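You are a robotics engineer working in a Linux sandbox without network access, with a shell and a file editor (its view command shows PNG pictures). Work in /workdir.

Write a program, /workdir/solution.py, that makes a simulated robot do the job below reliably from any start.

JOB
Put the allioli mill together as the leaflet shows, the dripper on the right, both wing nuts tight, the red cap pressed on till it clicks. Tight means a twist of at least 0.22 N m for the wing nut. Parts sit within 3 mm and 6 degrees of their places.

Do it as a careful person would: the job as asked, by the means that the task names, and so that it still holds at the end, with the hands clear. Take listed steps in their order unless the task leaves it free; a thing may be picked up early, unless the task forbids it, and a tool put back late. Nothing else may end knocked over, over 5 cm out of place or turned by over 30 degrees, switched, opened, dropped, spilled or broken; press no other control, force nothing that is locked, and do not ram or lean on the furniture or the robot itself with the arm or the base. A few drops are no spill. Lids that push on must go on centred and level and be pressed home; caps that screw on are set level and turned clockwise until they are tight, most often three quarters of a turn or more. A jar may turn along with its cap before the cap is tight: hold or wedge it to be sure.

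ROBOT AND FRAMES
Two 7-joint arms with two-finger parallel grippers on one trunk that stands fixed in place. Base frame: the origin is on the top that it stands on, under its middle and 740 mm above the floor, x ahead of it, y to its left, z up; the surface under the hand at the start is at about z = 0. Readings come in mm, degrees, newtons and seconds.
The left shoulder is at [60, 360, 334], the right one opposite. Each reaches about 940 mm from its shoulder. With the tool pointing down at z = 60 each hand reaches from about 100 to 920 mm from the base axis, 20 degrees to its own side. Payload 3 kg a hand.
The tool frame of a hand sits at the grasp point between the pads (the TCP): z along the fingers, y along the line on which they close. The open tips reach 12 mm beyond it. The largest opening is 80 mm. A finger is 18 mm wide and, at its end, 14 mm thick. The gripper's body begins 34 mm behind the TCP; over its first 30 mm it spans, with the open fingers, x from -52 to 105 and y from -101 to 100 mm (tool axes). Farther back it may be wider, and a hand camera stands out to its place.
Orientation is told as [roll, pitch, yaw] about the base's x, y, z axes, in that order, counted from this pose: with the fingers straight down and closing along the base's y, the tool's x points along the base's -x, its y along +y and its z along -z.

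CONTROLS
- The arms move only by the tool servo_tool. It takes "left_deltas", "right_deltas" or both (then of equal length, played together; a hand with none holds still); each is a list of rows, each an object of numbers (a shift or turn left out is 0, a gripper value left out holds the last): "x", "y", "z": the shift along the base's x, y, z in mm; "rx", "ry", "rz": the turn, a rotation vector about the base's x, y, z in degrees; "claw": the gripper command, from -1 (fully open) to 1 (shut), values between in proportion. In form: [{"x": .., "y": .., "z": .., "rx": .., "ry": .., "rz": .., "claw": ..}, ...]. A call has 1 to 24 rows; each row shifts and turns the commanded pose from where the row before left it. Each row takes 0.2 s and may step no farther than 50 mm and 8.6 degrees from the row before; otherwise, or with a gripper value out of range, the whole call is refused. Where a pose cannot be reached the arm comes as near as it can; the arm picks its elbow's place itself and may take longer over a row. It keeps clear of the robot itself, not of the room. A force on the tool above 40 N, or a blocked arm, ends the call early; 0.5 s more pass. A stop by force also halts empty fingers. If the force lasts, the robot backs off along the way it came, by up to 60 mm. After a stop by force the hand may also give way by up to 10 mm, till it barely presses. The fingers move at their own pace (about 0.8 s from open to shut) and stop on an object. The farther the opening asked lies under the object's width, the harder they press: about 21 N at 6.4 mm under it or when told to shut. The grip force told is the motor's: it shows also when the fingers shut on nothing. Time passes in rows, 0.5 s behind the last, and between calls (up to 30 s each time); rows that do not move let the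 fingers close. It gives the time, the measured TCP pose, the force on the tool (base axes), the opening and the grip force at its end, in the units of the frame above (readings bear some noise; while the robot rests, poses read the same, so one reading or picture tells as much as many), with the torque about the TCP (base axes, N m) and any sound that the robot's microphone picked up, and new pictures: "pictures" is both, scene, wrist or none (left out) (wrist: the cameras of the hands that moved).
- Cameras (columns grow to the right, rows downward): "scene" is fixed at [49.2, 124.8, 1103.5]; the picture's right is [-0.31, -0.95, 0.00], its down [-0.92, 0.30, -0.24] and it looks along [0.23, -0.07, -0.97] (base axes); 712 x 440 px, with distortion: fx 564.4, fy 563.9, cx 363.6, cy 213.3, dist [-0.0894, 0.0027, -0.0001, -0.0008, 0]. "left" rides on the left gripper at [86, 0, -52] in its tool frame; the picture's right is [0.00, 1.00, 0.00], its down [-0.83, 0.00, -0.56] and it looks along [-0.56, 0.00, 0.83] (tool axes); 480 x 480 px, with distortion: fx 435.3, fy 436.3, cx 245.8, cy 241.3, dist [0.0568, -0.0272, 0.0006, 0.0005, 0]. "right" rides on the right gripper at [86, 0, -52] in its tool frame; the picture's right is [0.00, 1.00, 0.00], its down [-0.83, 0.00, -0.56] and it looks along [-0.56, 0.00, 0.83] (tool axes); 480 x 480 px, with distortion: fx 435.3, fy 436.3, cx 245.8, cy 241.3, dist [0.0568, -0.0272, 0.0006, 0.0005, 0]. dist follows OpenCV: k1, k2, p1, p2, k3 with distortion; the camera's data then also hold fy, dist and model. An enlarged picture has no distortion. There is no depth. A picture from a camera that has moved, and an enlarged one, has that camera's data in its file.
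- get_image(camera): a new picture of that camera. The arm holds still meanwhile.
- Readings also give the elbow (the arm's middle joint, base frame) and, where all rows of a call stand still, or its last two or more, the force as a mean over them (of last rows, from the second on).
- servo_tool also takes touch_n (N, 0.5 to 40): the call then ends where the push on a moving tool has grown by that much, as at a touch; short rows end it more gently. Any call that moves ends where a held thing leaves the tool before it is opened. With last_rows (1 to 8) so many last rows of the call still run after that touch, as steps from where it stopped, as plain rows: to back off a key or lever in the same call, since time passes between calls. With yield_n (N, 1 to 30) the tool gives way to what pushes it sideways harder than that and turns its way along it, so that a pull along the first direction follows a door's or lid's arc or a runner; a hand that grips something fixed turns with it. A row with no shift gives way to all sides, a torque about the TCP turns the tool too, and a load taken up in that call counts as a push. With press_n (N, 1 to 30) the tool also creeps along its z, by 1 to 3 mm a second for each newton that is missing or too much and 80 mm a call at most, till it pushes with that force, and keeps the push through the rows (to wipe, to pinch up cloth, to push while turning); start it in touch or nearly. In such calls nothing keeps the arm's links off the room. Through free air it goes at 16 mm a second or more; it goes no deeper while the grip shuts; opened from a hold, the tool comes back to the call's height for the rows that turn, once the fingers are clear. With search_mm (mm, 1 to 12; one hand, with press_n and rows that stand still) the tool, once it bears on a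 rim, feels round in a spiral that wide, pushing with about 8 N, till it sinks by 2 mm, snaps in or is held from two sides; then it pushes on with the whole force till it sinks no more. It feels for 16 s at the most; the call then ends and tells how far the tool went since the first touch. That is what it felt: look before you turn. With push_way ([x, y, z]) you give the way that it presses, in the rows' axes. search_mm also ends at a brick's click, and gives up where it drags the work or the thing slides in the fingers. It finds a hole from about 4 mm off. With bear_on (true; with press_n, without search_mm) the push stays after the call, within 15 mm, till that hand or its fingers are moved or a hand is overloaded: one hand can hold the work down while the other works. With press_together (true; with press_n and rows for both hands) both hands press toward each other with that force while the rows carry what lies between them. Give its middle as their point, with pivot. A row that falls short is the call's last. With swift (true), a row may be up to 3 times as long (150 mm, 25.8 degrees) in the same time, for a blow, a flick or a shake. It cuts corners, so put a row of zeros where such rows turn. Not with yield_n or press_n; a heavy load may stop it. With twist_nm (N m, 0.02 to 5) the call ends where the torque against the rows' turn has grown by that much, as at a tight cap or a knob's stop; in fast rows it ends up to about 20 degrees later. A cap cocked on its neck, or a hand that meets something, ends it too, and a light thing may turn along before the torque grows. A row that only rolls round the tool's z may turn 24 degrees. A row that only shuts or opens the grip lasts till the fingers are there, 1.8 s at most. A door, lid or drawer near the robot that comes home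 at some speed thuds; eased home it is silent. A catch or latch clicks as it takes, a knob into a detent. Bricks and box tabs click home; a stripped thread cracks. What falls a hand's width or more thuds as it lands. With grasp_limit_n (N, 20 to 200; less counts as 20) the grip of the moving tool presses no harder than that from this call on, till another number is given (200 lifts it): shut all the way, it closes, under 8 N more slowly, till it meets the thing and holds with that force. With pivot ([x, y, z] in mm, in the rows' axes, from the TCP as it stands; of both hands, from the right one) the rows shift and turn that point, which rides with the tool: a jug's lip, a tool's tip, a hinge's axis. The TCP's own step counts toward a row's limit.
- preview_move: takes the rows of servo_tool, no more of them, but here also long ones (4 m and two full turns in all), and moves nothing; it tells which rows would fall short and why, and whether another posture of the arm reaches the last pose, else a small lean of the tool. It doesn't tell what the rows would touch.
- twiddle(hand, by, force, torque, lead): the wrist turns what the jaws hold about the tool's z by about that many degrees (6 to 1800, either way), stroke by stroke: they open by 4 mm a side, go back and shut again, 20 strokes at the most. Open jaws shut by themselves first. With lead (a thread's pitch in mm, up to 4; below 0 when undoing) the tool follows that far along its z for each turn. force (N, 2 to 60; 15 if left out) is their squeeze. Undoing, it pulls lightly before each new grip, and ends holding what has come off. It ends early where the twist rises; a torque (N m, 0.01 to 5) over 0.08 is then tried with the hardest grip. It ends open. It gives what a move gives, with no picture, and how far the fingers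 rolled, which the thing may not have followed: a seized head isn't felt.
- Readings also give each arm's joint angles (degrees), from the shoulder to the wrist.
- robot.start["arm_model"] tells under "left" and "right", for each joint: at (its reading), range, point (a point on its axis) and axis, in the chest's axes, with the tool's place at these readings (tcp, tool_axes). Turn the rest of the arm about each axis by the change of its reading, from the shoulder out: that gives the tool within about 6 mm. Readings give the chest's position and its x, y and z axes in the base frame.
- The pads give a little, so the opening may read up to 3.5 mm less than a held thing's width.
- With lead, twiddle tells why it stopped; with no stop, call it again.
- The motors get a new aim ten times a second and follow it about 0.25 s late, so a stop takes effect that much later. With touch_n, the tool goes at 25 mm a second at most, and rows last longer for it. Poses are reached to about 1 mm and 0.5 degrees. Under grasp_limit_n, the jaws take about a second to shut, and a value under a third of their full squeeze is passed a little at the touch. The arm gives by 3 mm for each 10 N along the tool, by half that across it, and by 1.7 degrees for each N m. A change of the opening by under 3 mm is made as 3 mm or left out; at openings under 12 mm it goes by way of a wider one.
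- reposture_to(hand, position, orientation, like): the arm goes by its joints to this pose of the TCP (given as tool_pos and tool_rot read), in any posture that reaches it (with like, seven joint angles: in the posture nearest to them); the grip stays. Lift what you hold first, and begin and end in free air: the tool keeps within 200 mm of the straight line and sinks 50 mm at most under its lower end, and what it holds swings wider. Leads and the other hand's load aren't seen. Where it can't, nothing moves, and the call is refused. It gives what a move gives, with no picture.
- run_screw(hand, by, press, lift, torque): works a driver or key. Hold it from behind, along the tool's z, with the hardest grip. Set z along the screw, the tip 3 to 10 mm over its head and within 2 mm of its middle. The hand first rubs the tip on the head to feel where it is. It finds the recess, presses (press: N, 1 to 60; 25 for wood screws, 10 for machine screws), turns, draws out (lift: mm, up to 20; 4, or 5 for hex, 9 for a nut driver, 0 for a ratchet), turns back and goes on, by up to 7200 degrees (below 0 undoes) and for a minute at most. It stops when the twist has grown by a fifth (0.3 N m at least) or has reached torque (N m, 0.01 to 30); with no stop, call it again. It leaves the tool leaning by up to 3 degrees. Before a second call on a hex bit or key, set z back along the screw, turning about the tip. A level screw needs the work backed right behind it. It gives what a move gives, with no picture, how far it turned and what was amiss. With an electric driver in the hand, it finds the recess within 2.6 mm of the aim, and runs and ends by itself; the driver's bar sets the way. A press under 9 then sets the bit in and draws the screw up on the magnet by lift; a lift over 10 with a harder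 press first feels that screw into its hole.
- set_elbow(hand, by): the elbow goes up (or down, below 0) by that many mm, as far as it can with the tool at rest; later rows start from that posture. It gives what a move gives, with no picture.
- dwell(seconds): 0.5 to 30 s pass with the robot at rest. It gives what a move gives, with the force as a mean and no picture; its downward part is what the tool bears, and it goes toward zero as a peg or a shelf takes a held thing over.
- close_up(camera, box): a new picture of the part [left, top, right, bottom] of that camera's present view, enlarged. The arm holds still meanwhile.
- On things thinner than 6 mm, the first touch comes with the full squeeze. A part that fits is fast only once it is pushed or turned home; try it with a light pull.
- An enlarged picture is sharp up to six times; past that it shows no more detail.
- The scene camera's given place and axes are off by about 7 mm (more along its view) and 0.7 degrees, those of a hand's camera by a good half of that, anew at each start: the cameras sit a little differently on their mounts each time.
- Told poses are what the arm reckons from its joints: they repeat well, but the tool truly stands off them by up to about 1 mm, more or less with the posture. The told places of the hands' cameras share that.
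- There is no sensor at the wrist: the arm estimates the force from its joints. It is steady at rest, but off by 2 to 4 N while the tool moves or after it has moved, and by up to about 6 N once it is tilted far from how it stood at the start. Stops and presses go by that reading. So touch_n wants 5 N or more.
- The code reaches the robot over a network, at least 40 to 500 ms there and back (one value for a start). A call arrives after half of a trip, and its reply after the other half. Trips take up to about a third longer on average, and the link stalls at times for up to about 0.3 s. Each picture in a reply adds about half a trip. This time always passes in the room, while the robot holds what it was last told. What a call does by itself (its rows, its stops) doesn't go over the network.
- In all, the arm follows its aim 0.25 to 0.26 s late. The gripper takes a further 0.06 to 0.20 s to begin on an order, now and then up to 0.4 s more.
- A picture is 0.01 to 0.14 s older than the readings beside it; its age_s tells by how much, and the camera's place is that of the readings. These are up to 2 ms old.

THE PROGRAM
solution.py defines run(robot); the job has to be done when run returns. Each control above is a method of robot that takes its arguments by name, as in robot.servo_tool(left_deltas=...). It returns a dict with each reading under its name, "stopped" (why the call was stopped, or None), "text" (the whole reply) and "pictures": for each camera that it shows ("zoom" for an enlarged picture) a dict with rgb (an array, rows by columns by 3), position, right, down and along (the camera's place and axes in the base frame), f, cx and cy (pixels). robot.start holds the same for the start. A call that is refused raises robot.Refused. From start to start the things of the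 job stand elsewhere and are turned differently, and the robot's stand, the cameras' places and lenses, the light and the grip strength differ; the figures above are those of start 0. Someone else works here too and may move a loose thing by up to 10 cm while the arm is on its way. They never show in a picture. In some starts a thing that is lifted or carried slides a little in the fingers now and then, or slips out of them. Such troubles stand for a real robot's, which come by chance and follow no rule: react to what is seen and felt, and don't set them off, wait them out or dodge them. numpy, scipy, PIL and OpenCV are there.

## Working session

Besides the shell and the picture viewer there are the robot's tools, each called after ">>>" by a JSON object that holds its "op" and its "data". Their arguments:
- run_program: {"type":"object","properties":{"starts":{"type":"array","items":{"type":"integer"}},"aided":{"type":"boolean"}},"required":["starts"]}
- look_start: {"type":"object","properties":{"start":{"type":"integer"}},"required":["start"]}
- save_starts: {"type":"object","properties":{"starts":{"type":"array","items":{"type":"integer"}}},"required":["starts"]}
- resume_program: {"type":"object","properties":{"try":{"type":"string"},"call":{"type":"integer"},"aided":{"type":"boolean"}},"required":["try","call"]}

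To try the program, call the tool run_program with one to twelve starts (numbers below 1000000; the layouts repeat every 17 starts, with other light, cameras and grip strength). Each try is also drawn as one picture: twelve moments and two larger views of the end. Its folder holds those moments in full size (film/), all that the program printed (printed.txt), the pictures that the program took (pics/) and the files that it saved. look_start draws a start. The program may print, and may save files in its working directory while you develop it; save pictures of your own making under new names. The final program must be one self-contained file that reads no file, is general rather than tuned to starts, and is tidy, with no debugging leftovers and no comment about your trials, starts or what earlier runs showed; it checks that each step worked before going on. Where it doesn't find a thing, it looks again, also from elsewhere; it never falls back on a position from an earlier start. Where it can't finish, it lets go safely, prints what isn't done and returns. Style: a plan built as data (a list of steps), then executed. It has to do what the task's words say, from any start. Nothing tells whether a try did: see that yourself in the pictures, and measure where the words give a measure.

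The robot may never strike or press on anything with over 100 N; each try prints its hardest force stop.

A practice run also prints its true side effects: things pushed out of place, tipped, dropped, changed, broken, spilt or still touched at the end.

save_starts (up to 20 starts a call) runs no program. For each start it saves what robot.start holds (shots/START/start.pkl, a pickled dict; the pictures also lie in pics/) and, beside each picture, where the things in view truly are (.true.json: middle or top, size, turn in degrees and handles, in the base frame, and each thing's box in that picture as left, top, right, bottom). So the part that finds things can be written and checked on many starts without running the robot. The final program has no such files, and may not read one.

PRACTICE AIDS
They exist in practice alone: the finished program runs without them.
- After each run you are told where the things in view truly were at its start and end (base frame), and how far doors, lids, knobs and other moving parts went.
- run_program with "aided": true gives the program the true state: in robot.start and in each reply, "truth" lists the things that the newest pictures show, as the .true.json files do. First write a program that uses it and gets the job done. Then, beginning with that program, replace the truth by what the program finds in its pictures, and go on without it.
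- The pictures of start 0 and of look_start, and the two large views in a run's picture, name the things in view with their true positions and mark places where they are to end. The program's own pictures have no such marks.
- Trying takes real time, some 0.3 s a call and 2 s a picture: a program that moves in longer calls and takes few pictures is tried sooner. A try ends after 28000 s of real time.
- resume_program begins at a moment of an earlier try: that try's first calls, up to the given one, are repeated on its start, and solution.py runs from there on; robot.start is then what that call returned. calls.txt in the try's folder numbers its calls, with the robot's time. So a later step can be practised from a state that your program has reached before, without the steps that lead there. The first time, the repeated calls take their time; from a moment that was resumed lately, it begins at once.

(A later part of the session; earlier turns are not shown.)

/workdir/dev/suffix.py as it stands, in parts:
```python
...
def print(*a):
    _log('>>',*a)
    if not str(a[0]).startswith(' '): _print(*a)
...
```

```bash
cd /workdir && ls dev && for f in dev/build.sh dev/resume.sh dev/show.sh dev/ed.py dev/lib.py dev/refine.py; do echo "=== $f"; cat $f; done; cat /tmp/r.py
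```

```text
build.sh
ed.py
explore_lib.py
fit_base.py
fit_parts.py
kin.py
lib.py
mont.py
plan_test.py
plot.py
refine.py
resume.sh
show.sh
suffix.py
test_seek.py
vis.py
=== dev/build.sh
#!/bin/bash
# build.sh [final | extra.py]
cd /workdir
if [ "$1" = final ]; then cat src/*.py > solution.py; else cat src/*.py dev/suffix.py $1 > solution.py; fi
python -c "import ast;ast.parse(open('solution.py').read());exec(open('solution.py').read().replace(\"open('log.txt','w')\",\"open('/tmp/log.txt','w')\"))"
=== dev/resume.sh
#!/bin/bash
# resume.sh RUN step_name [last_step_name] [extra.py]: builds solution.py to go on from that step; prints try and call
cd /workdir; d=$(ls -d runs/$1*|head -1); s=$d/state_$2.txt
{ echo "_STATE=$(cat $s)"; echo "Fitter.survey=lambda self:_restore(self,_STATE)"; echo "_names=[s.name.replace(' ','_') for s in PLAN]; _FULL=PLAN; PLAN=PLAN[_names.index('$2'):_names.index('${3:-red_cap}')+1]"; [ -n "$4" ] && cat $4; } > /tmp/resume_extra.py
dev/build.sh /tmp/resume_extra.py; echo "try $(basename $d) call $(python -c "print(eval(open('$s').read())['call'])")"
=== dev/show.sh
#!/bin/bash
# show.sh run [from-pattern]
cd /workdir/runs/$1*; if [ -n "$2" ]; then sed -n "/$2/,\$p" log.txt; else cat log.txt; fi | sed 's/np.float32//g; s/, /,/g' | cut -c1-${W:-230}
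=== dev/ed.py
def sub(p,a,b):
    p='/workdir/'+p; s=open(p).read(); assert s.count(a)==1,(p,a,s.count(a)); open(p,'w').write(s.replace(a,b))
def between(p,a,b,new):
    p='/workdir/'+p; s=open(p).read(); i=s.index(a); j=s.index(b,i) if b else len(s); open(p,'w').write(s[:i]+new+s[j:])
G,S,P,V,A,R,K,L='src/10_geometry.py src/20_solids.py src/30_parts.py src/40_vision.py src/50_arm.py src/60_room.py src/70_skills.py src/80_plan.py'.split()
=== dev/lib.py
import glob, pickle, time, sys
for _f in sorted(glob.glob('/workdir/src/*.py')): exec(compile(open(_f).read(),_f,'exec'))
def loadview(f, mount=np.zeros(6), hand=None):
    r=pickle.load(open(f,'rb')); k,pic=list(r['pictures'].items())[0]; hand=hand or k; st=r['state']
    tool=Pose(st[hand+'_tool_pos'],Rotation.from_euler('xyz',st[hand+'_tool_rot'],degrees=True).as_matrix()@TOOL_DOWN)
    v=View(pic,mount,finger_places(tool,st[hand+'_opening'])); v.truth=r.get('truth'); v.tool=tool
    return v
def overlay(view, items, scale=2, crop=None, blockers=()):
    im=cv2.resize(view.rgb.astype(np.uint8),None,fx=scale,fy=scale,interpolation=cv2.INTER_CUBIC)
    for shape,pose,*rest in items:
        s=Sight(view,shape,lambda c:view.camera.inverse()@pose,blockers,rest[0] if rest else -1); _,px,_=s.trace(None)
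        for u in px: cv2.circle(im,tuple(np.round(((u+0.5)*scale-0.5)*4).astype(int)),4,(255,0,255),-1,cv2.LINE_AA,2)
    return np.ascontiguousarray(im[::-1,::-1])
def sheet(ims,cols=3,size=480,out='/tmp/m.png'):
    rows=(len(ims)+cols-1)//cols; W=np.zeros((rows*size,min(cols,len(ims))*size,3),np.uint8)
    for j,im in enumerate(ims):
        s=size/max(im.shape[:2]); im=cv2.resize(np.ascontiguousarray(im),None,fx=s,fy=s,interpolation=cv2.INTER_AREA)[:size,:size]
        W[(j//cols)*size:(j//cols)*size+im.shape[0],(j%cols)*size:(j%cols)*size+im.shape[1]]=im
    cv2.imwrite(out,W[...,::-1])
TRUE={'small yellow mortar':MORTAR,'splash ring':RING,'mill bridge':BRIDGE,'amber oil dripper':DRIPPER,'dripper lid':LID,'beater':BEATER,'green crank':CRANK,'wing nut':NUT,'red hub cap':CAP,'allioli mill leaflet':LEAFLET,'beater holder':HOLDER}
def true_pose(th):
    p=Pose.upright(*th['centre'][:2],th['foot_top_z'][0],th['yaw'])
    return p.nudged([23.9,0,0,0,0,0]) if th['name']=='green crank' else p
def rawview(raw,folder):
    f,pic,mount,p,Rm,op=raw; pic=dict(pic); pic['rgb']=cv2.imread(folder+'/'+f)[...,::-1]
    v=View(pic,mount,finger_places(Pose(p,Rm),op)); v.tool=Pose(p,Rm); v.opening=op; return v
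def shape_of(n):
    v=globals()[n]; return v.shape if isinstance(v,Kind) else v
def loadfit(f):
    import os
    d=pickle.load(open(f,'rb')); fo=os.path.dirname(f) or '.'
    d['views']=[rawview(r,fo) for r in d['views']]; d['name']=d['shape']; d['shape']=shape_of(d['shape']); d['pose']=Pose(*d['pose'])
    d['blockers']=[(shape_of(n),Pose(p,Rm)) for n,p,Rm in d['blockers'] if n!='x']; d['about']=d['about'] and Pose(*d['about']); return d
def refit(d,**k):
    a=dict(views=d['views'],shape=d['shape'],pose=d['pose'],spread=d['spread'],blockers=d['blockers'],sunk=d['sunk'],about=d['about']); a.update(k); return fit(**a)
def truth_of(d,word): return [(t['centre'],t['yaw'],t['tilt'],t['foot_top_z']) for t in d['truth'] or [] if word in t['name']]
=== dev/refine.py
exec(open('/workdir/dev/lib.py').read())
np.set_printoptions(suppress=True,linewidth=200)
def refine(build,p0,groups,sig=2.0,reaches=(10,7,5,4,3,3,2.5,2.5),sunk=-1,show=None):
    """groups: list of dict(views,pose,spread,blockers)"""
    names=list(p0); x0=np.array([p0[k] if np.isscalar(p0[k]) else p0[k][0] for k in names],float); x=x0.copy(); n=len(x)
    sg=np.array([sig if np.isscalar(p0[k]) else p0[k][1] for k in names])
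    ch=[np.zeros(6) for g in groups]
    for reach in reaches:
        sh=build(**dict(zip(names,x))); shs=[build(**dict(zip(names,x+1e-4*np.eye(n)[k]))) for k in range(n)]
        J=[];O=[];W=[]
        for gi,g in enumerate(groups):
            for v in g['views']:
                pl=lambda c:v.camera.inverse()@g['pose'].nudged(c)
                pose=pl(ch[gi]); eye=pose.inverse().p; pts,tg=sh.edges(eye)
                ok=pts[:,2]>g.get('sunk',sunk); ok[ok]=~v.covered((v.camera@pose)(pts[ok]),g.get('blockers',())); ok[ok]=~sh.hides(pts[ok],eye)
                if ok.sum()<8: continue
                px=v.pixels(pose(pts[ok])); al=unit(v.pixels(pose(pts[ok]+0.1*tg[ok]))-px); nr=al[:,::-1]*(1,-1)
                o,w=v.edge_offsets(px,nr,reach); j=np.zeros((len(px),n+6*len(groups)))
                for k in range(n):
                    q=shs[k].edges(eye)[0]
                    if len(q)==len(pts): j[:,k]=((v.pixels(pose(q[ok]))-px)*nr).sum(1)/1e-4
                for k in range(6): j[:,n+6*gi+k]=((v.pixels(pl(ch[gi]+0.01*np.eye(6)[k])(pts[ok]))-px)*nr).sum(1)/0.01
                J.append(j);O.append(o);W.append(w*min(1,150/len(px)))
        J=np.vstack(J);O=np.concatenate(O);W=np.concatenate(W)
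        S=np.concatenate([sg]+[np.maximum(g['spread'],1e-3) for g in groups]); cur=np.concatenate([x-x0]+ch); st=np.zeros(len(S)); noise=max(0.8,reach/3.5)
        for _ in range(8):
            t=W/noise**2/(1+((O-J@st)/(1.3*noise))**2)**2/3
            H=J.T@(J*t[:,None])+np.diag(S**-2); st=np.linalg.solve(H,J.T@(t*O)-cur/S**2)
        x+=st[:n]
        for gi in range(len(groups)): ch[gi]+=st[n+6*gi:n+6*gi+6]
    sd=np.sqrt(np.diag(np.linalg.inv(H)))[:n]
    print(', '.join('%s=%.2f(%.2f)'%a for a in zip(names,x,sd)),'inliers %.2f'%np.mean(np.abs(O)<1.3))
    sh=build(**dict(zip(names,x))); ims=[]
    for gi,g in enumerate(groups):
        if show is not None and gi in show:
            ims.append(overlay(g['views'][-1],[(sh,g['pose'].nudged(ch[gi]),g.get('sunk',sunk))],blockers=g.get('blockers',())))
    if ims: sheet(ims,3,520)
    return dict(zip(names,x)),ch
exec(open('/workdir/dev/refine.py').read())
R='/workdir/runs/026_start3/'
def build(rc,zc,rs,zs,sq,zq,rt,zt,rt2,zt2):
    return Shape(Lathe([(0,71,''),(17.5, 71, ''), (17.5, 83, ''),
                 (rc, 83, 'cs'), (rc, zc, 'c'), (rs, zc, 'cs'), (rs, zs, 'c'), (rt, zs, ''), (rt, zq+1, 's'),
                 (rt, zt2, ''), (rt2, zt, 'c'), (0, zt, '')], pitch=1.5),
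          block((-sq, sq), (-sq, sq), (zs, zq), pitch=1))
gs=[]
for n,sp in ((18,(1,1,.3,.3,.3,3)),(19,(1,1,.3,.3,.3,3)),(20,(3,3,.5,1,1,3))):
    d=loadfit(R+'f%03d.pkl'%n); m=refit(d); gs.append(dict(views=d['views'],pose=m.pose,spread=sp,sunk=82))
p,ch=refine(build,dict(rc=(21.5,.5),zc=(88,.5),rs=(9,.5),zs=(142,1),sq=(4,.5),zq=(152,1),rt=(2.9,.5),zt=(164,.5),rt2=(2,.5),zt2=(162,.3)),gs,show=[0,1,2])
print(np.round(ch,2))
```

```bash
cd /workdir && cat dev/suffix.py && ls runs/027_start3 && W=200 dev/show.sh 027 | head -120
```

```text
# ======== dev only
import pickle as _pk, time as _tm, os as _os, traceback as _tb
_LOG=open('log.txt','w'); _N=[0]; _ST={'t':0,'truth':None,'call':0,'pic':0}
def _log(*a):
    _LOG.write('[%3d %5.0f] '%(_ST['call'],_ST['t'])+' '.join(str(x) for x in a)+'\n'); _LOG.flush()
_print=print
def print(*a):
    _log('>>',*a)
    if not str(a[0]).startswith(' '): _print(*a)
def _r(v,n=1): return np.round(np.asarray(v,float),n).tolist()
_fit=fit; _QUIET=[0]
def _overlay(view,shape,pose,blockers,sunk,name):
    im=cv2.resize(view.rgb.astype(np.uint8),None,fx=1.5,fy=1.5,interpolation=cv2.INTER_CUBIC)
    s=Sight(view,shape,lambda c:view.camera.inverse()@pose,blockers,sunk); _,px,_=s.trace(None)
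    for u in px: cv2.circle(im,tuple(np.round(((u+0.5)*1.5-0.5)*4).astype(int)),3,(255,0,255),-1,cv2.LINE_AA,2)
    cv2.imwrite(name,im[::-1,::-1,::-1],[1,88])
def _name(shape):
    return next((k for k,v in globals().items() if (isinstance(v,Kind) and v.shape is shape) or v is shape),'x')
def fit(views, shape, pose, spread, blockers=(), sunk=-1.0, about=None):
    m=_fit(views,shape,pose,spread,blockers,sunk,about)
    if not _QUIET[0]:
        _N[0]+=1; nm=_name(shape); ab=about or pose
        _overlay(views[-1],shape,m.pose,blockers,sunk,'f%03d_%s.jpg'%(_N[0],nm))
        _pk.dump(dict(views=[v.raw for v in views],shape=nm,pose=(pose.p,pose.R),spread=spread,blockers=[(_name(s),p.p,p.R) for s,p in blockers],sunk=sunk,about=about and (about.p,about.R),truth=_ST['truth']),open('f%03d.pkl'%_N[0],'wb'))
        _log('  fit f%03d'%_N[0],nm,'p',_r(m.pose.p),'yaw %.1f tilt %.1f'%(m.pose.yaw,m.pose.tilt),'d',_r(ab.R.T@(m.pose.p-pose.p)),_r(ab.R.T@turn_vector(m.pose.R@pose.R.T)),'sup %.2f n %d'%(m.support,m.seen))
    return m
_align=align
def align(sights,spread):
    c=_align(sights,spread)
    if len(spread)>6:
        _N[0]+=1; _pk.dump(dict(views=[s.view.raw for s in sights],base=[(p.p,p.R) for p in [sights[0].view.told@sights[0].placing(np.zeros(len(spread)))]][0],change=c),open('c%03d.pkl'%_N[0],'wb'))
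        _log('  calib support',_r([s.support(c)[0] for s in sights],2))
    return c
_seek=seek
def seek(views,kind,*a,**k):
    _QUIET[0]+=1; t=_tm.time(); ms=_seek(views,kind,*a,**k); _QUIET[0]-=1
    _log('  seek',kind.name,[(_r(m.pose.p),round(m.pose.yaw),round(m.support,2)) for m in ms],'%.1fs'%(_tm.time()-t)); return ms
_view=Hand.view
def _v(self,picture):
    v=_view(self,picture); v.raw=(_ST['picfile'],{k:x for k,x in picture.items() if k!='rgb'},self.mount.copy(),self.pose.p,self.pose.R,self.opening); return v
Hand.view=_v
class _Spy:
    def __init__(s,r): s.r=r; s.start=r.start; s.Refused=r.Refused
    def __getattr__(s,n):
        def f(**k):
            rep=getattr(s.r,n)(**k); _ST['call']+=1
            if rep.get('truth'): _ST['truth']=rep['truth']
            if 't' in rep: _ST['t']=rep['t']
            for c,p in (rep.get('pictures') or {}).items():
                _ST['pic']+=1; _ST['picfile']='p%03d.png'%_ST['pic']; cv2.imwrite(_ST['picfile'],np.asarray(p['rgb'])[...,::-1])
            h=k.get('hand') or ('left' if 'left_deltas' in k else 'right')
            extra=[l for l in rep['text'].split('\n') if not re.match(r'(t:|left_|right_|chest|left joints|right joints|taken)',l)]
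            opts={a:b for a,b in k.items() if 'deltas' not in a and a not in('position','orientation','like','push_way')}
            if n=='preview_move':
                if 'fall short' in rep['text']: _log('   preview',h,rep['text'][:170].replace('\n',' '))
            elif h+'_tool_pos' in rep and 'camera' not in k:
                _log('   ',n[:5],h[0],len(k.get(h+'_deltas',[])),opts or '',rep[h+'_tool_pos'],rep[h+'_tool_rot'],'F',rep[h+'_ft_force'],'Mz',rep[h+'_moment'][2],'op',rep[h+'_opening'],[round(x) for x in rep[h+'_joint angles']] if len(k.get(h+'_deltas',[0]*9))>8 else '','STOP' if rep['stopped'] else '',' | '.join(extra)[:400].replace('stopped: stopped in','').replace('the force on the tool changed by as much as was asked; the commanded pose now lies on the row\'s line, as far along as the tool got','touch'))
            return rep
        return f
def _wrap(cls,name,show):
    g=getattr(cls,name)
    def f(self,*a,**k):
        t=_tm.time(); r=g(self,*a,**k); _log(' '+name,show(self,r,*a),'%.1fs'%(_tm.time()-t)); return r
    setattr(cls,name,f)
_wrap(Fitter,'calibrate',lambda s,r,h:(h.name,_r(h.mount,2),_r(h.mill.p,2),round(h.mill.yaw,2)))
_wrap(Fitter,'approach',lambda s,g,th,*a:(th.kind.name,g.hand.name,'pinch',th.kind.pinches.index(g.pinch),'yaw',round(hand_yaw(g.tool)),'lean',g.lean,'open',g.opening,'room %.1f strain %.2f'%(s.room.hand_room(g.hand,g.tool,g.opening,[th]+s.room.all(BRIDGE_REST)),strain(g.hand,g.tool))))
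def _P(p): return p and (p.p.tolist(),p.R.tolist())
_KN={id(v):k for k,v in list(globals().items()) if isinstance(v,Kind)}
def _dump(F,name):
    st=dict(call=_ST['call'],things=[(_KN[id(t.kind)],_P(t.pose),{k:v for k,v in vars(t).items() if k not in('kind','pose') and isinstance(v,(bool,int,float))}) for t in F.room.things],fitted={k:F.room.things.index(t) for k,t in F.fitted.items()},base=F.room.things.index(F.base),
        hands={n:dict(mount=h.mount.tolist(),home=_P(h.home),mill=_P(h.mill),aim=_P(h.aim)) for n,h in F.hands.items()})
    open('state_%s.txt'%name.replace(' ','_'),'w').write(repr(st))
def _restore(F,st):
    F.room.things=[]
    for k,p,d in st['things']: vars(F.room.add(globals()[k],Pose(*p))).update(d)
    F.room.all(MAST) or F.room.add(MAST,Pose())
    F.base=F.room.things[st['base']]; F.fitted={k:F.room.things[i] for k,i in st['fitted'].items()}
    for n,d in st['hands'].items():
        h=F.hands[n]; h.mount=np.array(d['mount']); h.home,h.mill,h.aim=[Pose(*d[k]) for k in('home','mill','aim')]
    _ST['call']=st['call']
_perform=Fitter.perform
def _pf(self,step):
    _dump(self,step.name); r=_perform(self,step); _dump(self,"after_"+step.name)
    w={'splash ring':'ring','left wing nut':'nut','right wing nut':'nut','red cap':'cap','dripper':'oil dripper'}.get(step.name,step.name)
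    if _ST['truth']: _log('  TRUE',[(t['centre'][:2],t['foot_top_z'][0],t['yaw'],t['tilt']) for t in _ST['truth'] if t['name'].endswith(w)])
    return r
Fitter.perform=_pf
_run=run
def run(robot):
    try: _run(_Spy(robot))
    except Exception: _log(_tb.format_exc()); _print(_tb.format_exc()[-400:])
calls.txt
f001.pkl
f001_BEATER.jpg
f002.pkl
f002_BEATER.jpg
f003.pkl
f003_BEATER.jpg
f004.pkl
f004_BEATER.jpg
f005.pkl
f005_BRIDGE.jpg
f006.pkl
f006_DRIPPER.jpg
f007.pkl
f007_DRIPPER.jpg
f008.pkl
f008_DRIPPER.jpg
f009.pkl
f009_DRIPPER.jpg
f010.pkl
f010_BRIDGE.jpg
f011.pkl
f011_LID.jpg
f012.pkl
f012_LID.jpg
f013.pkl
f013_LID.jpg
f014.pkl
f014_LID.jpg
f015.pkl
f015_LID.jpg
f016.pkl
f016_LID.jpg
f017.pkl
f017_LID.jpg
f018.pkl
f018_LID.jpg
f019.pkl
f019_DRIPPER.jpg
f020.pkl
f020_CRANK.jpg
f021.pkl
f021_CRANK.jpg
f022.pkl
f022_CRANK.jpg
f023.pkl
f023_CRANK.jpg
f024.pkl
f024_BEATER.jpg
f025.pkl
f025_CRANK.jpg
f026.pkl
f026_BEATER.jpg
f027.pkl
f027_CAP.jpg
f028.pkl
f028_CAP.jpg
f029.pkl
f029_CAP.jpg
f030.pkl
f030_CAP.jpg
f031.pkl
f031_CAP.jpg
f032.pkl
f032_CAP.jpg
f033.pkl
f033_CAP.jpg
f034.pkl
f034_CAP.jpg
f035.pkl
f035_BEATER.jpg
film
film.png
log.txt
p001.png
p002.png
p003.png
p004.png
p005.png
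p006.png
p007.png
p008.png
p009.png
p010.png
p011.png
p012.png
p013.png
p014.png
p015.png
p016.png
p017.png
p018.png
p019.png
p020.png
p021.png
p022.png
p023.png
p024.png
p025.png
p026.png
p027.png
p028.png
p029.png
p030.png
p031.png
p032.png
p033.png
p034.png
p035.png
p036.png
p037.png
pics
printed.txt
solution.py
state_after_beater.txt
state_after_crank.txt
state_after_dripper.txt
state_after_dripper_lid.txt
state_after_red_cap.txt
state_beater.txt
state_crank.txt
state_dripper.txt
state_dripper_lid.txt
state_red_cap.txt
[223     0] >> beater
[225   483]     servo r 9  [381.0,-299.4,410.0] [0.0,33.8,-0.1] F [1.0,-0.4,0.6] Mz 0.0 op 52.0 [-7,-20,13,125,7,108,4]  
[226   483]   fit f001 BEATER p [459.9,-336.3,15.0] yaw 169.0 tilt 0.0 d [0.1,-0.0,0.0] [0.0,0.0,7.5] sup 0.90 n 358
[228   485]     servo r 1  [381.0,-299.3,409.9] [0.0,33.9,-0.2] F [1.1,-0.4,0.4] Mz -0.01 op 38.0   
[229   487]     servo r 10  [460.6,-336.1,213.2] [0.1,0.2,44.7] F [-0.5,-1.7,1.9] Mz 0.11 op 38.0 [-3,-14,7,154,2,40,-43]  
[229   487]  approach ('beater','right','pinch',0,'yaw',45,'lean',0,'open',38,'room 8.0 strain 0.00') 1.2s
[230   487]   fit f002 BEATER p [459.8,-337.0,15.0] yaw 170.1 tilt 0.0 d [-0.1,0.7,0.0] [0.0,0.0,1.1] sup 0.90 n 341
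[231   490]     servo r 5 {'touch_n': 8.0} [460.2,-336.5,193.3] [0.0,0.2,45.7] F [-2.1,-1.2,0.6] Mz 0.03 op 38.0   
[232   492]     servo r 9 {'touch_n': 8.0} [459.9,-337.0,152.5] [0.0,0.2,46.2] F [0.3,-1.1,2.7] Mz 0.13 op 38.0 [-3,-5,7,156,1,29,-44]  
[233   492]   fit f003 BEATER p [460.0,-336.7,15.0] yaw 170.0 tilt 0.0 d [-0.1,-0.4,0.0] [0.0,0.0,-0.2] sup 0.93 n 270
[234   493]     servo r 1  [459.9,-336.9,152.7] [0.0,0.1,46.2] F [0.4,-1.1,2.7] Mz 0.14 op 38.0   
[235   495]     servo r 1  [459.9,-336.9,152.6] [0.0,0.1,45.7] F [0.3,-1.6,2.8] Mz 0.12 op 16.9   
[236   496]     servo r 3  [459.6,-336.8,164.6] [0.0,0.2,45.8] F [1.6,0.1,-2.7] Mz 0.02 op 16.9   
[238   501]     servo r 20  [301.5,-0.1,271.5] [-0.2,-0.2,55.9] F [-0.2,-1.9,1.2] Mz 0.07 op 16.9 [18,-19,38,145,14,52,-11]  
[240   501]   fit f004 BEATER p [302.5,-0.2,133.8] yaw -179.9 tilt 0.2 d [-0.4,-0.4,-0.1] [0.0,0.1,-0.0] sup 0.94 n 440
[240   501]   fit f005 BRIDGE p [301.5,0.7,106.1] yaw -89.8 tilt 0.0 d [-0.8,0.0,0.0] [0.0,0.0,-0.0] sup 0.80 n 373
[241   503]     servo r 2  [301.1,1.8,260.6] [-0.2,-0.1,55.9] F [-0.5,-1.9,2.5] Mz -0.02 op 16.9   
[242   504]     servo r 1  [301.3,0.8,260.6] [-0.2,-0.1,55.9] F [-0.5,-1.3,2.0] Mz -0.01 op 16.9   
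[243   509]     servo r 20 {'touch_n': 6.0} [301.3,0.8,183.1] [-0.2,-0.1,55.9] F [-1.1,-0.3,1.1] Mz 0.18 op 16.9 [15,-6,42,149,7,35,-5]  
[244   511]     servo r 6 {'touch_n': 6.0} [301.3,1.4,174.8] [-0.2,-0.1,55.9] F [0.4,-1.5,1.4] Mz -0.02 op 16.9  STOP stopped in row 6 (right hand): touch
[244   511] >>    short -0.0
[245   512]     servo r 1  [301.2,1.5,174.7] [-0.2,-0.1,55.9] F [0.4,-1.6,0.9] Mz -0.01 op 38.0   
[246   513]     servo r 2  [301.2,0.7,190.1] [-0.2,-0.1,55.9] F [-0.4,-0.5,0.8] Mz -0.04 op 38.0   
[247   514]     servo r 2  [300.0,1.3,234.8] [0.2,0.0,56.1] F [-1.3,0.4,-1.1] Mz -0.14 op 38.0   
[247   514]   TRUE [([301.0,0.0],37.0,-90.0,0)]
[247   514] >> dripper
[249   518]     servo r 11  [381.2,-299.6,410.0] [0.2,34.0,0.2] F [-1.4,-1.1,0.8] Mz 0.06 op 38.0 [-5,-19,11,125,6,108,4]  
[250   518]   fit f006 DRIPPER p [475.1,-252.7,16.0] yaw 0.0 tilt 0.0 d [0.1,-0.0,0.0] [0.0,0.0,0.0] sup 0.98 n 178
[252   519]     servo r 1  [381.2,-299.4,409.9] [0.1,34.1,-0.1] F [-1.9,-1.7,0.7] Mz -0.02 op 56.0   
[253   522]     servo r 11  [474.4,-252.4,133.6] [0.0,0.1,59.8] F [-1.6,-1.1,0.3] Mz 0.03 op 56.0 [3,2,12,151,-1,27,-44]  
[253   522]  approach ('dripper','right','pinch',0,'yaw',60,'lean',0,'open',56,'room 25.0 strain 0.00') 1.2s
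[254   522]   fit f007 DRIPPER p [475.6,-253.2,16.0] yaw 0.0 tilt 0.0 d [0.5,-0.6,0.0] [0.0,0.0,0.0] sup 0.99 n 178
[255   524]     servo r 5 {'touch_n': 8.0} [474.7,-253.0,113.6] [0.0,0.1,59.7] F [-2.2,-1.4,0.7] Mz 0.21 op 56.0   
[256   527]     servo r 9 {'touch_n': 8.0} [475.0,-252.9,72.7] [0.0,0.1,60.3] F [0.2,-1.3,0.1] Mz 0.02 op 56.0 [4,13,9,150,-7,17,-41]  
[257   527]   fit f008 DRIPPER p [475.5,-253.4,16.0] yaw 0.0 tilt 0.0 d [-0.1,-0.2,0.0] [0.0,0.0,0.0] sup 0.90 n 140
[258   528]     servo r 1  [475.0,-253.0,72.8] [0.0,0.1,60.3] F [0.1,-1.5,0.1] Mz 0.02 op 56.0   
[259   529]     servo r 1  [475.1,-253.9,73.0] [0.0,0.1,59.8] F [-0.1,-1.4,-0.5] Mz 0.03 op 56.0   
[260   530]     servo r 1  [475.0,-253.6,72.9] [0.0,0.1,59.8] F [0.0,-1.7,-0.4] Mz 0.04 op 56.0   
[261   532]     servo r 1  [475.0,-253.6,72.9] [0.0,0.1,59.8] F [0.0,-1.6,-0.2] Mz 0.04 op 38.9   
[262   533]     servo r 3  [474.7,-253.9,85.0] [0.0,0.1,59.8] F [0.6,-1.2,-1.4] Mz 0.05 op 38.9   
[264   538]     servo r 20  [301.8,-35.1,191.0] [0.2,-0.3,89.9] F [0.9,-1.4,1.5] Mz 0.14 op 38.9 [22,-12,33,154,12,37,-45]  
[266   538]   fit f009 DRIPPER p [302.7,-34.9,134.2] yaw 30.0 tilt 0.4 d [-0.6,-1.1,0.1] [0.1,0.2,-0.1] sup 0.95 n 314
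[266   538]   fit f010 BRIDGE p [301.6,1.0,106.1] yaw -89.8 tilt 0.0 d [-0.2,0.1,0.0] [0.0,0.0,-0.0] sup 0.86 n 211
[267   540]     servo r 2  [301.3,-35.0,179.5] [0.2,-0.3,89.9] F [0.2,-1.3,0.2] Mz 0.06 op 38.9   
[268   541]     servo r 1  [301.1,-35.0,179.5] [-0.3,-0.4,90.4] F [0.2,-1.1,0.1] Mz 0.1 op 38.9   
[269   542]     servo r 1  [301.1,-35.1,179.5] [-0.3,-0.4,90.4] F [0.3,-1.4,0.3] Mz 0.1 op 38.9   
[270   543]     servo r 1  [300.1,-35.3,179.6] [0.0,0.0,90.1] F [-0.6,-2.5,1.3] Mz 0.0 op 38.9   
[271   547]     servo r 14 {'touch_n': 6.0} [300.7,-35.1,155.7] [-0.1,-0.3,90.1] F [-0.1,-2.5,0.5] Mz 0.11 op 38.9 [21,-6,34,156,7,29,-42] STOP stopped in row 14 (right hand): touch
[271   547] >>    short 0.8
[272   548]     servo r 1  [300.7,-35.0,156.1] [-0.2,0.1,90.1] F [0.0,-3.0,1.3] Mz 0.12 op 56.0   
[273   549]     servo r 2  [300.3,-35.1,170.7] [-0.2,0.2,90.1] F [-0.7,-1.2,-0.8] Mz 0.01 op 56.0   
[274   550]     servo r 2  [300.0,-34.9,216.2] [-0.2,0.1,90.1] F [-0.7,-0.4,-1.6] Mz 0.05 op 56.0   
[274   550]   TRUE [([301.0,-36.0],98.0,-71.0,0)]
[274   550] >> dripper lid
[276   554]     servo r 15  [380.8,-299.0,408.8] [0.0,34.1,-0.1] F [0.8,0.2,0.4] Mz 0.13 op 56.0 [-7,-19,13,125,7,108,4]  
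[277   554]   fit f011 LID p [309.4,-288.3,0.0] yaw 0.0 tilt 0.0 d [0.3,-0.2,0.0] [0.0,0.0,0.0] sup 0.87 n 268
[279   556]     servo r 1  [380.7,-299.4,409.7] [0.0,34.1,0.0] F [0.8,-0.5,0.0] Mz 0.09 op 29.0   
[280   559]     servo r 10  [323.9,-261.5,78.3] [0.0,30.2,60.0] F [1.6,-3.5,-0.4] Mz -0.13 op 29.0 [4,4,23,159,-25,46,-11]  
[280   559]  approach ('dripper lid','right','pinch',0,'yaw',60,'lean',30,'open',29,'room 25.0 strain 0.00') 1.2s
[281   559]   fit f012 LID p [309.7,-288.0,0.0] yaw 0.0 tilt 0.0 d [0.2,0.2,0.0] [0.0,0.0,0.0] sup 0.93 n 223
[282   560]     servo r 4 {'touch_n': 8.0} [319.6,-270.3,60.8] [0.0,30.1,59.9] F [2.5,-2.2,1.3] Mz -0.11 op 29.0   
[283   563]     servo r 8 {'touch_n': 8.0} [309.8,-288.4,27.0] [0.0,30.1,59.9] F [1.9,-1.7,1.4] Mz -0.1 op 29.0   
[284   563]   fit f013 LID p [309.8,-288.0,0.0] yaw 0.0 tilt 0.0 d [0.2,0.1,0.0] [0.0,0.0,0.0] sup 0.95 n 177
[285   564]     servo r 1  [309.9,-288.2,25.9] [0.0,30.1,59.9] F [1.6,-1.8,0.8] Mz -0.08 op 29.0   
[286   565]     servo r 1  [310.0,-288.1,26.1] [0.0,30.1,59.9] F [1.7,-1.7,0.6] Mz -0.1 op 11.9   
[287   567]     servo r 3  [310.0,-288.0,38.3] [0.0,30.1,59.9] F [2.4,0.3,1.0] Mz -0.01 op 11.9   
[289   570]     servo r 8  [381.3,-249.2,40.3] [0.2,30.1,90.0] F [2.3,-0.7,0.2] Mz -0.1 op 11.9   
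[291   570]   fit f014 LID p [382.5,-249.7,13.7] yaw 30.0 tilt 0.4 d [-0.5,-1.3,-0.5] [-0.5,0.2,-0.0] sup 0.87 n 236
[292   573]     servo r 8 {'touch_n': 6.0} [380.9,-248.8,26.4] [0.4,29.6,89.9] F [1.3,-1.1,1.9] Mz -0.02 op 11.9  STOP stopped in row 8 (right hand): touch
[293   574]     servo r 1  [380.9,-248.8,26.3] [0.4,29.6,89.9] F [1.3,-1.1,1.1] Mz -0.02 op 28.8   
[294   575]     servo r 2  [380.8,-241.8,38.8] [0.3,29.6,90.0] F [0.9,-0.3,0.1] Mz -0.11 op 28.8   
[295   576]     servo r 2  [381.0,-219.1,78.7] [0.3,29.6,89.9] F [1.0,-1.4,-0.9] Mz -0.12 op 28.8   
[297   580]     servo r 14  [380.7,-299.4,409.5] [0.1,34.0,0.1] F [-0.1,-0.2,0.8] Mz 0.04 op 28.8 [-9,-20,14,125,7,108,3]  
[298   580]   fit f015 LID p [381.5,-249.1,0.0] yaw 30.0 tilt 0.0 d [0.4,-0.2,0.0] [0.0,0.0,0.0] sup 0.81 n 258
[300   582]     servo r 1  [380.8,-299.4,409.4] [0.1,34.1,0.2] F [-0.2,-0.1,0.8] Mz 0.04 op 28.8   
[301   585]     servo r 15  [380.7,-248.6,84.1] [-0.1,0.2,90.3] F [-2.1,-1.6,0.3] Mz 0.04 op 28.8 [6,1,13,166,-2,12,-70]  
[301   585]  approach ('dripper lid','right','pinch',0,'yaw',90,'lean',0,'open',29,'room 19.5 strain 0.00') 1.4s
[302   585]   fit f016 LID p [382.3,-248.9,0.0] yaw 30.0 tilt 0.0 d [0.8,-0.3,0.0] [0.0,0.0,0.0] sup 0.90 n 246
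[303   588]     servo r 5 {'touch_n': 8.0} [381.9,-248.4,63.1] [0.0,0.2,90.2] F [0.7,-0.3,-1.0] Mz 0.01 op 28.8   
[304   590]     servo r 8 {'touch_n': 8.0} [382.1,-248.5,23.4] [0.0,0.2,90.2] F [0.9,-2.4,1.4] Mz 0.0 op 28.8   
[305   590]   fit f017 LID p [382.3,-248.5,0.0] yaw 30.0 tilt 0.0 d [0.2,0.4,0.0] [0.0,0.0,0.0] sup 0.90 n 195
[306   592]     servo r 1  [382.1,-248.5,23.7] [0.0,0.2,89.7] F [1.1,-2.2,1.8] Mz 0.01 op 11.9   
[307   593]     servo r 3  [382.4,-248.8,35.3] [-0.1,0.2,89.7] F [0.4,-1.9,0.2] Mz -0.09 op 11.9   
[309   598]     servo r 18  [300.6,-34.7,197.9] [0.0,0.0,90.0] F [0.4,-1.6,1.7] Mz 0.02 op 11.9 [18,-14,37,154,14,38,-47]  
[311   598]   fit f018 LID p [302.5,-35.3,174.2] yaw 30.3 tilt 0.4 d [-0.7,-1.9,-0.0] [-0.4,0.2,-0.0] sup 0.83 n 310
[311   598]   fit f019 DRIPPER p [302.1,-35.1,98.1] yaw 30.2 tilt 0.0 d [0.3,-0.2,0.0] [0.0,0.0,0.0] sup 0.94 n 247
[312   600]     servo r 2  [300.1,-34.9,186.7] [0.5,0.1,90.0] F [1.0,-0.9,0.7] Mz 0.11 op 11.9   
[313   602]     servo r 7 {'touch_n': 6.0} [300.6,-34.4,176.4] [0.5,0.1,90.0] F [-0.7,-0.7,5.3] Mz 0.02 op 11.9   
[313   602] >>    short -0.4
[314   605]     servo r 15 {'press_n': 15} [301.4,-33.9,176.2] [0.3,-0.1,90.0] F [-1.4,-0.5,14.6] Mz 0.03 op 11.9 [17,-10,38,154,12,34,-45]  
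[315   607]     servo r 1  [301.5,-33.9,176.2] [0.2,-0.2,90.0] F [0.0,-0.2,0.3] Mz 0.04 op 28.8   
[316   608]     servo r 3  [299.9,-35.1,184.7] [0.2,-0.2,90.0] F [-1.6,-0.7,-0.9] Mz -0.11 op 28.8   
[317   610]     servo r 2  [300.4,-34.9,229.9] [0.7,-0.1,90.0] F [0.7,-1.1,0.9] Mz -0.06 op 28.8   
[317   610]   TRUE [([301.0,-35.0],153.0,-66.0,0)]
[317   610] >> crank
[319   614]     servo r 15  [381.0,-299.3,411.0] [0.1,34.2,-0.3] F [1.0,-1.5,0.8] Mz 0.05 op 28.8 [-13,-20,18,125,8,108,2]  
[320   614]   fit f020 CRANK p [359.1,-424.2,0.0] yaw -92.9 tilt 0.0 d [0.2,-0.2,0.0] [0.0,0.0,-0.4] sup 0.87 n 359
[322   615]     servo r 1  [381.0,-299.0,410.8] [0.1,34.2,-0.2] F [1.0,-1.6,0.6] Mz 0.02 op 37.8   
[323   619]     servo r 14  [359.5,-423.9,74.6] [-0.1,0.0,87.0] F [-1.3,-2.9,1.0] Mz 0.07 op 37.8 [-2,0,-10,172,0,8,-99]  
[323   619]  approach ('crank','right','pinch',0,'yaw',87,'lean',0,'open',38,'room 20.4 strain 1.59') 1.4s
[324   619]   fit f021 CRANK p [358.7,-422.9,0.0] yaw -92.9 tilt 0.0 d [-1.2,-0.5,0.0] [0.0,0.0,0.0] sup 0.81 n 331
[325   621]     servo r 5 {'touch_n': 8.0} [359.3,-422.6,53.9] [-0.2,0.0,86.8] F [0.8,-1.2,0.0] Mz -0.04 op 37.8   
[326   623]     servo r 8 {'touch_n': 8.0} [359.4,-422.8,14.1] [0.3,0.1,87.0] F [-0.5,0.0,1.3] Mz 0.08 op 37.8   
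[327   623]   fit f022 CRANK p [358.7,-422.4,0.0] yaw -92.7 tilt 0.0 d [-0.5,-0.0,0.0] [0.0,0.0,0.2] sup 0.85 n 187
[328   625]     servo r 1  [359.0,-422.0,14.1] [0.3,0.1,87.4] F [-0.2,0.2,1.0] Mz 0.02 op 37.8   
[329   626]     servo r 1  [359.0,-422.0,14.2] [0.3,0.1,87.4] F [-0.2,0.3,1.2] Mz 0.01 op 21.4   
[330   627]     servo r 3  [359.0,-421.7,26.1] [0.3,0.1,87.4] F [0.6,-2.3,0.6] Mz -0.07 op 21.4   
[332   633]     servo r 24  [301.1,1.5,229.4] [0.1,-0.1,0.3] F [-0.2,-2.3,-0.5] Mz 0.08 op 21.4 [-1,-20,58,146,23,46,39]  
[334   633]   fit f023 CRANK p [301.1,1.8,215.5] yaw -178.5 tilt 0.4 d [0.4,0.3,0.3] [0.2,-0.2,1.3] sup 0.69 n 310
[334   633]   fit f024 BEATER p [301.5,0.8,37.1] yaw -179.7 tilt 0.0 d [-0.0,-0.1,0.0] [0.0,0.0,0.2] sup 0.91 n 500
[335   635]     servo r 2  [301.2,0.3,218.0] [0.0,0.0,-0.7] F [0.5,-1.7,-0.3] Mz 0.05 op 21.4   
[336   638]     servo r 14 {'touch_n': 6.0} [301.5,0.9,205.0] [0.1,-0.1,-0.7] F [0.0,-1.3,-0.3] Mz 0.04 op 21.4 [-5,-16,63,148,22,41,41] STOP stopped in row 9 (right hand): touch
[336   638] >>    short 11.0
[337   639]     servo r 3  [301.4,0.2,229.4] [0.0,0.9,-1.1] F [1.3,-1.5,-0.3] Mz -0.17 op 21.4   
[339   639]   fit f025 CRANK p [300.4,0.6,215.8] yaw 179.6 tilt 0.9 d [-0.8,0.1,0.3] [-0.0,0.2,-0.5] sup 0.74 n 316
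[339   639]   fit f026 BEATER p [301.7,0.6,37.1] yaw -179.6 tilt 0.0 d [-0.2,0.2,0.0] [0.0,0.0,0.1] sup 0.92 n 498
[340   641]     servo r 2  [302.7,0.1,218.0] [0.1,0.3,-0.6] F [0.6,-1.0,-0.1] Mz 0.01 op 21.4   
[341   644]     servo r 14 {'touch_n': 6.0} [303.1,-0.3,194.2] [0.1,0.3,-0.6] F [0.3,-1.9,1.7] Mz -0.04 op 21.4 [-7,-13,64,148,20,39,42] STOP stopped in row 14 (right hand): touch
[341   644] >>    short 0.5
[342   646]     servo r 1  [303.1,-0.3,194.2] [0.1,0.3,-0.6] F [0.5,-1.9,1.8] Mz -0.06 op 37.4   
```

View /workdir/start0/pics/000_scene.png

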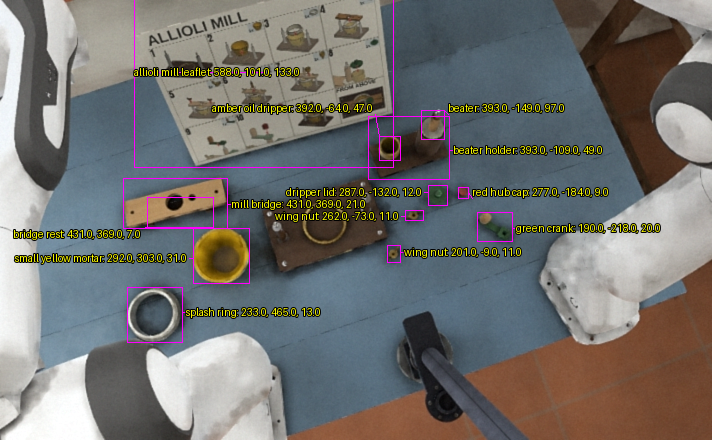

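```bash
cd /workdir && ls runs runs/001*/ runs/002*/ pics | head -100; W=200 dev/show.sh 027 | tail -48
```

```text
pics:

runs:
002_start0
003_start0
004_start0
005_start0
006_start0
007_start0
008_start0
009_start17
009_start18
009_start19
009_start20
009_start21
009_start22
009_start23
009_start24
009_start25
010_start3
011_start3
012_start3
013_start3
014_start3
015_start3
016_start3
017_start3
018_start3
019_start3
020_start3
021_start3
022_start3
023_start3
024_start3
025_start3
026_start3
027_start3

runs/002_start0/:
calls.txt
film
film.png
l0.pkl
lz0.pkl
lz1.pkl
lz2.pkl
lz3.pkl
lz4.pkl
lz5.pkl
lz6.pkl
lz7.pkl
lz8.pkl
pics
printed.txt
solution.py
z0.pkl
[343   647]     servo r 2  [302.9,0.2,209.3] [0.1,0.3,-0.2] F [-0.3,0.2,-1.6] Mz -0.13 op 37.4   
[344   648]     servo r 2  [302.4,0.4,254.8] [0.2,0.3,-0.1] F [-2.1,-1.2,0.0] Mz 0.02 op 37.4   
[344   648]   TRUE [([326.0,0.0],174.0,180.0,7)]
[344   648] >> red cap
[346   651]     servo r 10  [381.2,-299.8,409.8] [0.3,33.9,0.0] F [0.7,-2.3,2.6] Mz 0.05 op 37.4 [-11,-20,16,125,7,108,3]  
[347   651]   fit f027 CAP p [292.6,-186.9,0.0] yaw 0.0 tilt 0.0 d [0.1,0.1,0.0] [0.0,0.0,0.0] sup 0.69 n 150
[349   653]     servo r 1  [381.2,-299.7,409.7] [0.2,33.9,0.0] F [0.6,-2.2,2.6] Mz 0.05 op 31.5   
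[350   656]     servo r 11  [327.1,-206.4,61.8] [0.1,41.9,-30.0] F [0.6,-2.1,0.9] Mz 0.09 op 31.5 [-6,14,22,152,32,50,18]  
[350   656]  approach ('red cap','right','pinch',0,'yaw',-30,'lean',42,'open',32,'room 18.6 strain 0.00') 1.2s
[351   656]   fit f028 CAP p [292.6,-187.0,0.0] yaw 0.0 tilt 0.0 d [-0.0,-0.0,0.0] [0.0,0.0,0.0] sup 0.94 n 139
[352   658]     servo r 4 {'touch_n': 8.0} [315.5,-199.9,47.3] [0.2,41.8,-29.9] F [-0.4,-2.1,2.0] Mz -0.09 op 31.5   
[353   660]     servo r 9 {'touch_n': 8.0} [292.3,-186.9,17.4] [0.2,41.8,-29.9] F [1.1,-1.1,0.6] Mz 0.17 op 31.5 [-6,23,26,154,35,39,17]  
[354   660]   fit f029 CAP p [293.1,-186.9,0.0] yaw 0.0 tilt 0.0 d [0.6,0.1,0.0] [0.0,0.0,0.0] sup 0.95 n 141
[355   661]     servo r 1  [293.5,-187.1,17.4] [-0.2,42.2,-30.2] F [1.6,-1.8,0.3] Mz 0.18 op 31.5   
[356   662]     servo r 1  [293.3,-187.1,17.4] [-0.3,42.2,-30.2] F [1.7,-1.9,0.4] Mz 0.19 op 31.5   
[357   664]     servo r 1  [293.4,-187.1,17.3] [-0.3,42.2,-30.2] F [1.6,-1.9,0.4] Mz 0.19 op 17.1   
[358   665]     servo r 3  [293.0,-186.8,29.4] [-0.3,42.2,-30.2] F [1.5,-0.3,0.5] Mz 0.17 op 17.1   
[360   667]     servo r 4  [341.1,-174.5,31.3] [-0.2,42.2,-30.2] F [-0.8,-0.8,0.5] Mz -0.04 op 17.1   
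[362   667]   fit f030 CAP p [341.0,-173.4,13.5] yaw -0.1 tilt 0.1 d [-0.2,0.9,-0.5] [-0.0,0.0,-0.0] sup 0.93 n 214
[363   670]     servo r 8 {'touch_n': 6.0} [341.3,-174.5,17.4] [-0.2,42.2,-30.2] F [-1.6,-2.9,4.6] Mz 0.01 op 17.1   
[364   671]     servo r 1  [341.2,-174.1,16.3] [-0.2,42.2,-30.2] F [-1.4,-2.2,1.2] Mz -0.01 op 32.0   
[365   673]     servo r 2  [350.1,-179.6,28.3] [-0.2,42.2,-30.2] F [-1.5,-1.3,1.4] Mz -0.11 op 32.0   
[366   674]     servo r 2  [376.5,-195.2,62.3] [-0.2,42.1,-30.1] F [-0.6,-0.4,0.3] Mz 0.02 op 32.0   
[368   677]     servo r 11  [380.3,-299.3,409.4] [-0.1,33.9,0.0] F [0.4,-1.5,0.0] Mz -0.02 op 32.0 [-9,-20,15,125,7,108,3]  
[369   677]   fit f031 CAP p [341.1,-173.5,0.0] yaw -0.1 tilt 0.0 d [0.0,0.6,0.0] [0.0,0.0,0.0] sup 0.73 n 151
[371   678]     servo r 1  [380.4,-299.2,409.4] [-0.2,34.0,0.0] F [0.5,-1.5,-0.1] Mz -0.01 op 32.0   
[372   682]     servo r 13  [341.2,-173.9,74.5] [0.1,0.2,75.1] F [-0.7,-1.6,-0.4] Mz 0.11 op 32.0 [7,4,24,166,-8,11,-36]  
[372   682]  approach ('red cap','right','pinch',0,'yaw',75,'lean',0,'open',32,'room 20.5 strain 0.00') 1.3s
[373   682]   fit f032 CAP p [341.8,-173.1,0.0] yaw -0.1 tilt 0.0 d [0.7,0.4,0.0] [0.0,0.0,0.0] sup 0.73 n 150
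[374   684]     servo r 5 {'touch_n': 8.0} [342.0,-172.9,54.3] [0.1,0.1,75.1] F [-1.6,-2.4,-1.3] Mz 0.02 op 32.0   
[375   686]     servo r 9 {'touch_n': 8.0} [341.4,-173.2,14.2] [0.1,0.1,75.0] F [-2.0,-0.5,-0.4] Mz 0.04 op 32.0 [26,19,-1,162,-32,0,-18]  
[376   686]   fit f033 CAP p [342.3,-173.0,0.0] yaw -0.1 tilt 0.0 d [0.5,0.0,0.0] [0.0,0.0,0.0] sup 0.81 n 143
[376   686] >>    (not seen between the fingers)
[377   688]     servo r 1  [341.2,-173.3,14.1] [-0.4,0.0,75.0] F [-2.1,-0.8,0.2] Mz 0.02 op 16.9   
[378   689]     servo r 3  [341.4,-173.2,26.1] [-0.4,-0.1,75.1] F [-0.8,-1.1,0.2] Mz -0.03 op 16.9   
[380   693]     servo r 15  [302.0,0.5,228.8] [-0.2,0.0,90.4] F [-0.2,-0.4,1.6] Mz 0.16 op 16.9 [14,-14,43,147,14,44,-44]  
[382   693]   fit f034 CAP p [303.3,1.0,214.7] yaw 15.2 tilt 0.0 d [0.1,-1.3,-0.0] [-0.2,-0.0,-0.1] sup 0.87 n 178
[382   693]   fit f035 BEATER p [301.8,0.4,37.1] yaw -179.6 tilt 0.0 d [-0.2,0.2,0.0] [0.0,0.0,0.0] sup 0.94 n 144
[383   695]     servo r 2  [301.4,-0.6,218.2] [-0.2,0.0,90.4] F [1.3,-0.3,2.5] Mz 0.03 op 16.9   
[384   696]     servo r 1  [300.5,-0.0,218.6] [-0.3,0.0,90.9] F [1.0,0.6,1.3] Mz -0.05 op 16.9   
[385   699]     servo r 9 {'touch_n': 6.0} [300.3,0.3,206.5] [-0.2,0.0,90.8] F [-0.8,0.1,2.3] Mz 0.17 op 16.9 [13,-11,44,148,12,40,-43] STOP stopped in row 8 (right hand): touch
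[385   699] >>    short 3.2
[386   702]     servo r 15 {'press_n': 15} [300.8,0.6,205.3] [-0.4,-0.1,90.9] F [-1.5,-0.9,14.4] Mz 0.2 op 16.9 [13,-11,44,149,11,39,-43]  heard: snap
[387   704]     servo r 1  [300.8,0.5,205.3] [-0.2,0.0,90.9] F [0.0,-0.1,1.4] Mz 0.14 op 31.9   
[388   706]     servo r 2  [299.8,0.2,215.4] [-0.3,0.0,90.9] F [-1.1,0.1,0.2] Mz -0.02 op 31.9   
[389   707]     servo r 2  [299.6,-0.4,260.3] [-0.2,-0.1,90.8] F [-0.2,-2.6,-2.6] Mz -0.12 op 31.9   
[389   707]   TRUE [([301.0,0.0],191.0,-56.0,0)]
[391   710]     servo r 15  [382.0,-299.6,409.3] [0.0,33.9,-0.3] F [0.4,0.0,0.4] Mz 0.07 op 31.9 [-16,-20,20,125,8,108,2]  ls: cannot access 'runs/001*/': No such file or directory
```

```bash
cd /workdir && ls runs/002_start0/pics && python - <<'E'
import cv2,glob,numpy as np
fs=sorted(glob.glob('runs/002_start0/pics/*zoom*.png'))
print(fs)
ims=[cv2.resize(cv2.imread(f)[::-1,::-1],(480,480)) for f in fs[:9]]
while len(ims)<9: ims.append(np.zeros_like(ims[0]))
cv2.imwrite('/tmp/m.png',np.vstack([np.hstack(ims[i:i+3]) for i in (0,3,6)]))
E
```

```text
000_left.json
000_left.png
000_right.json
000_right.png
000_scene.json
000_scene.png
001_zoom.json
001_zoom.png
004_left.json
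004_left.png
005_zoom.json
005_zoom.png
006_zoom.json
006_zoom.png
007_zoom.json
007_zoom.png
008_zoom.json
008_zoom.png
009_zoom.json
009_zoom.png
010_zoom.json
010_zoom.png
011_zoom.json
011_zoom.png
012_zoom.json
012_zoom.png
013_zoom.json
013_zoom.png
['runs/002_start0/pics/001_zoom.png', 'runs/002_start0/pics/005_zoom.png', 'runs/002_start0/pics/006_zoom.png', 'runs/002_start0/pics/007_zoom.png', 'runs/002_start0/pics/008_zoom.png', 'runs/002_start0/pics/009_zoom.png', 'runs/002_start0/pics/010_zoom.png', 'runs/002_start0/pics/011_zoom.png', 'runs/002_start0/pics/012_zoom.png', 'runs/002_start0/pics/013_zoom.png']
```

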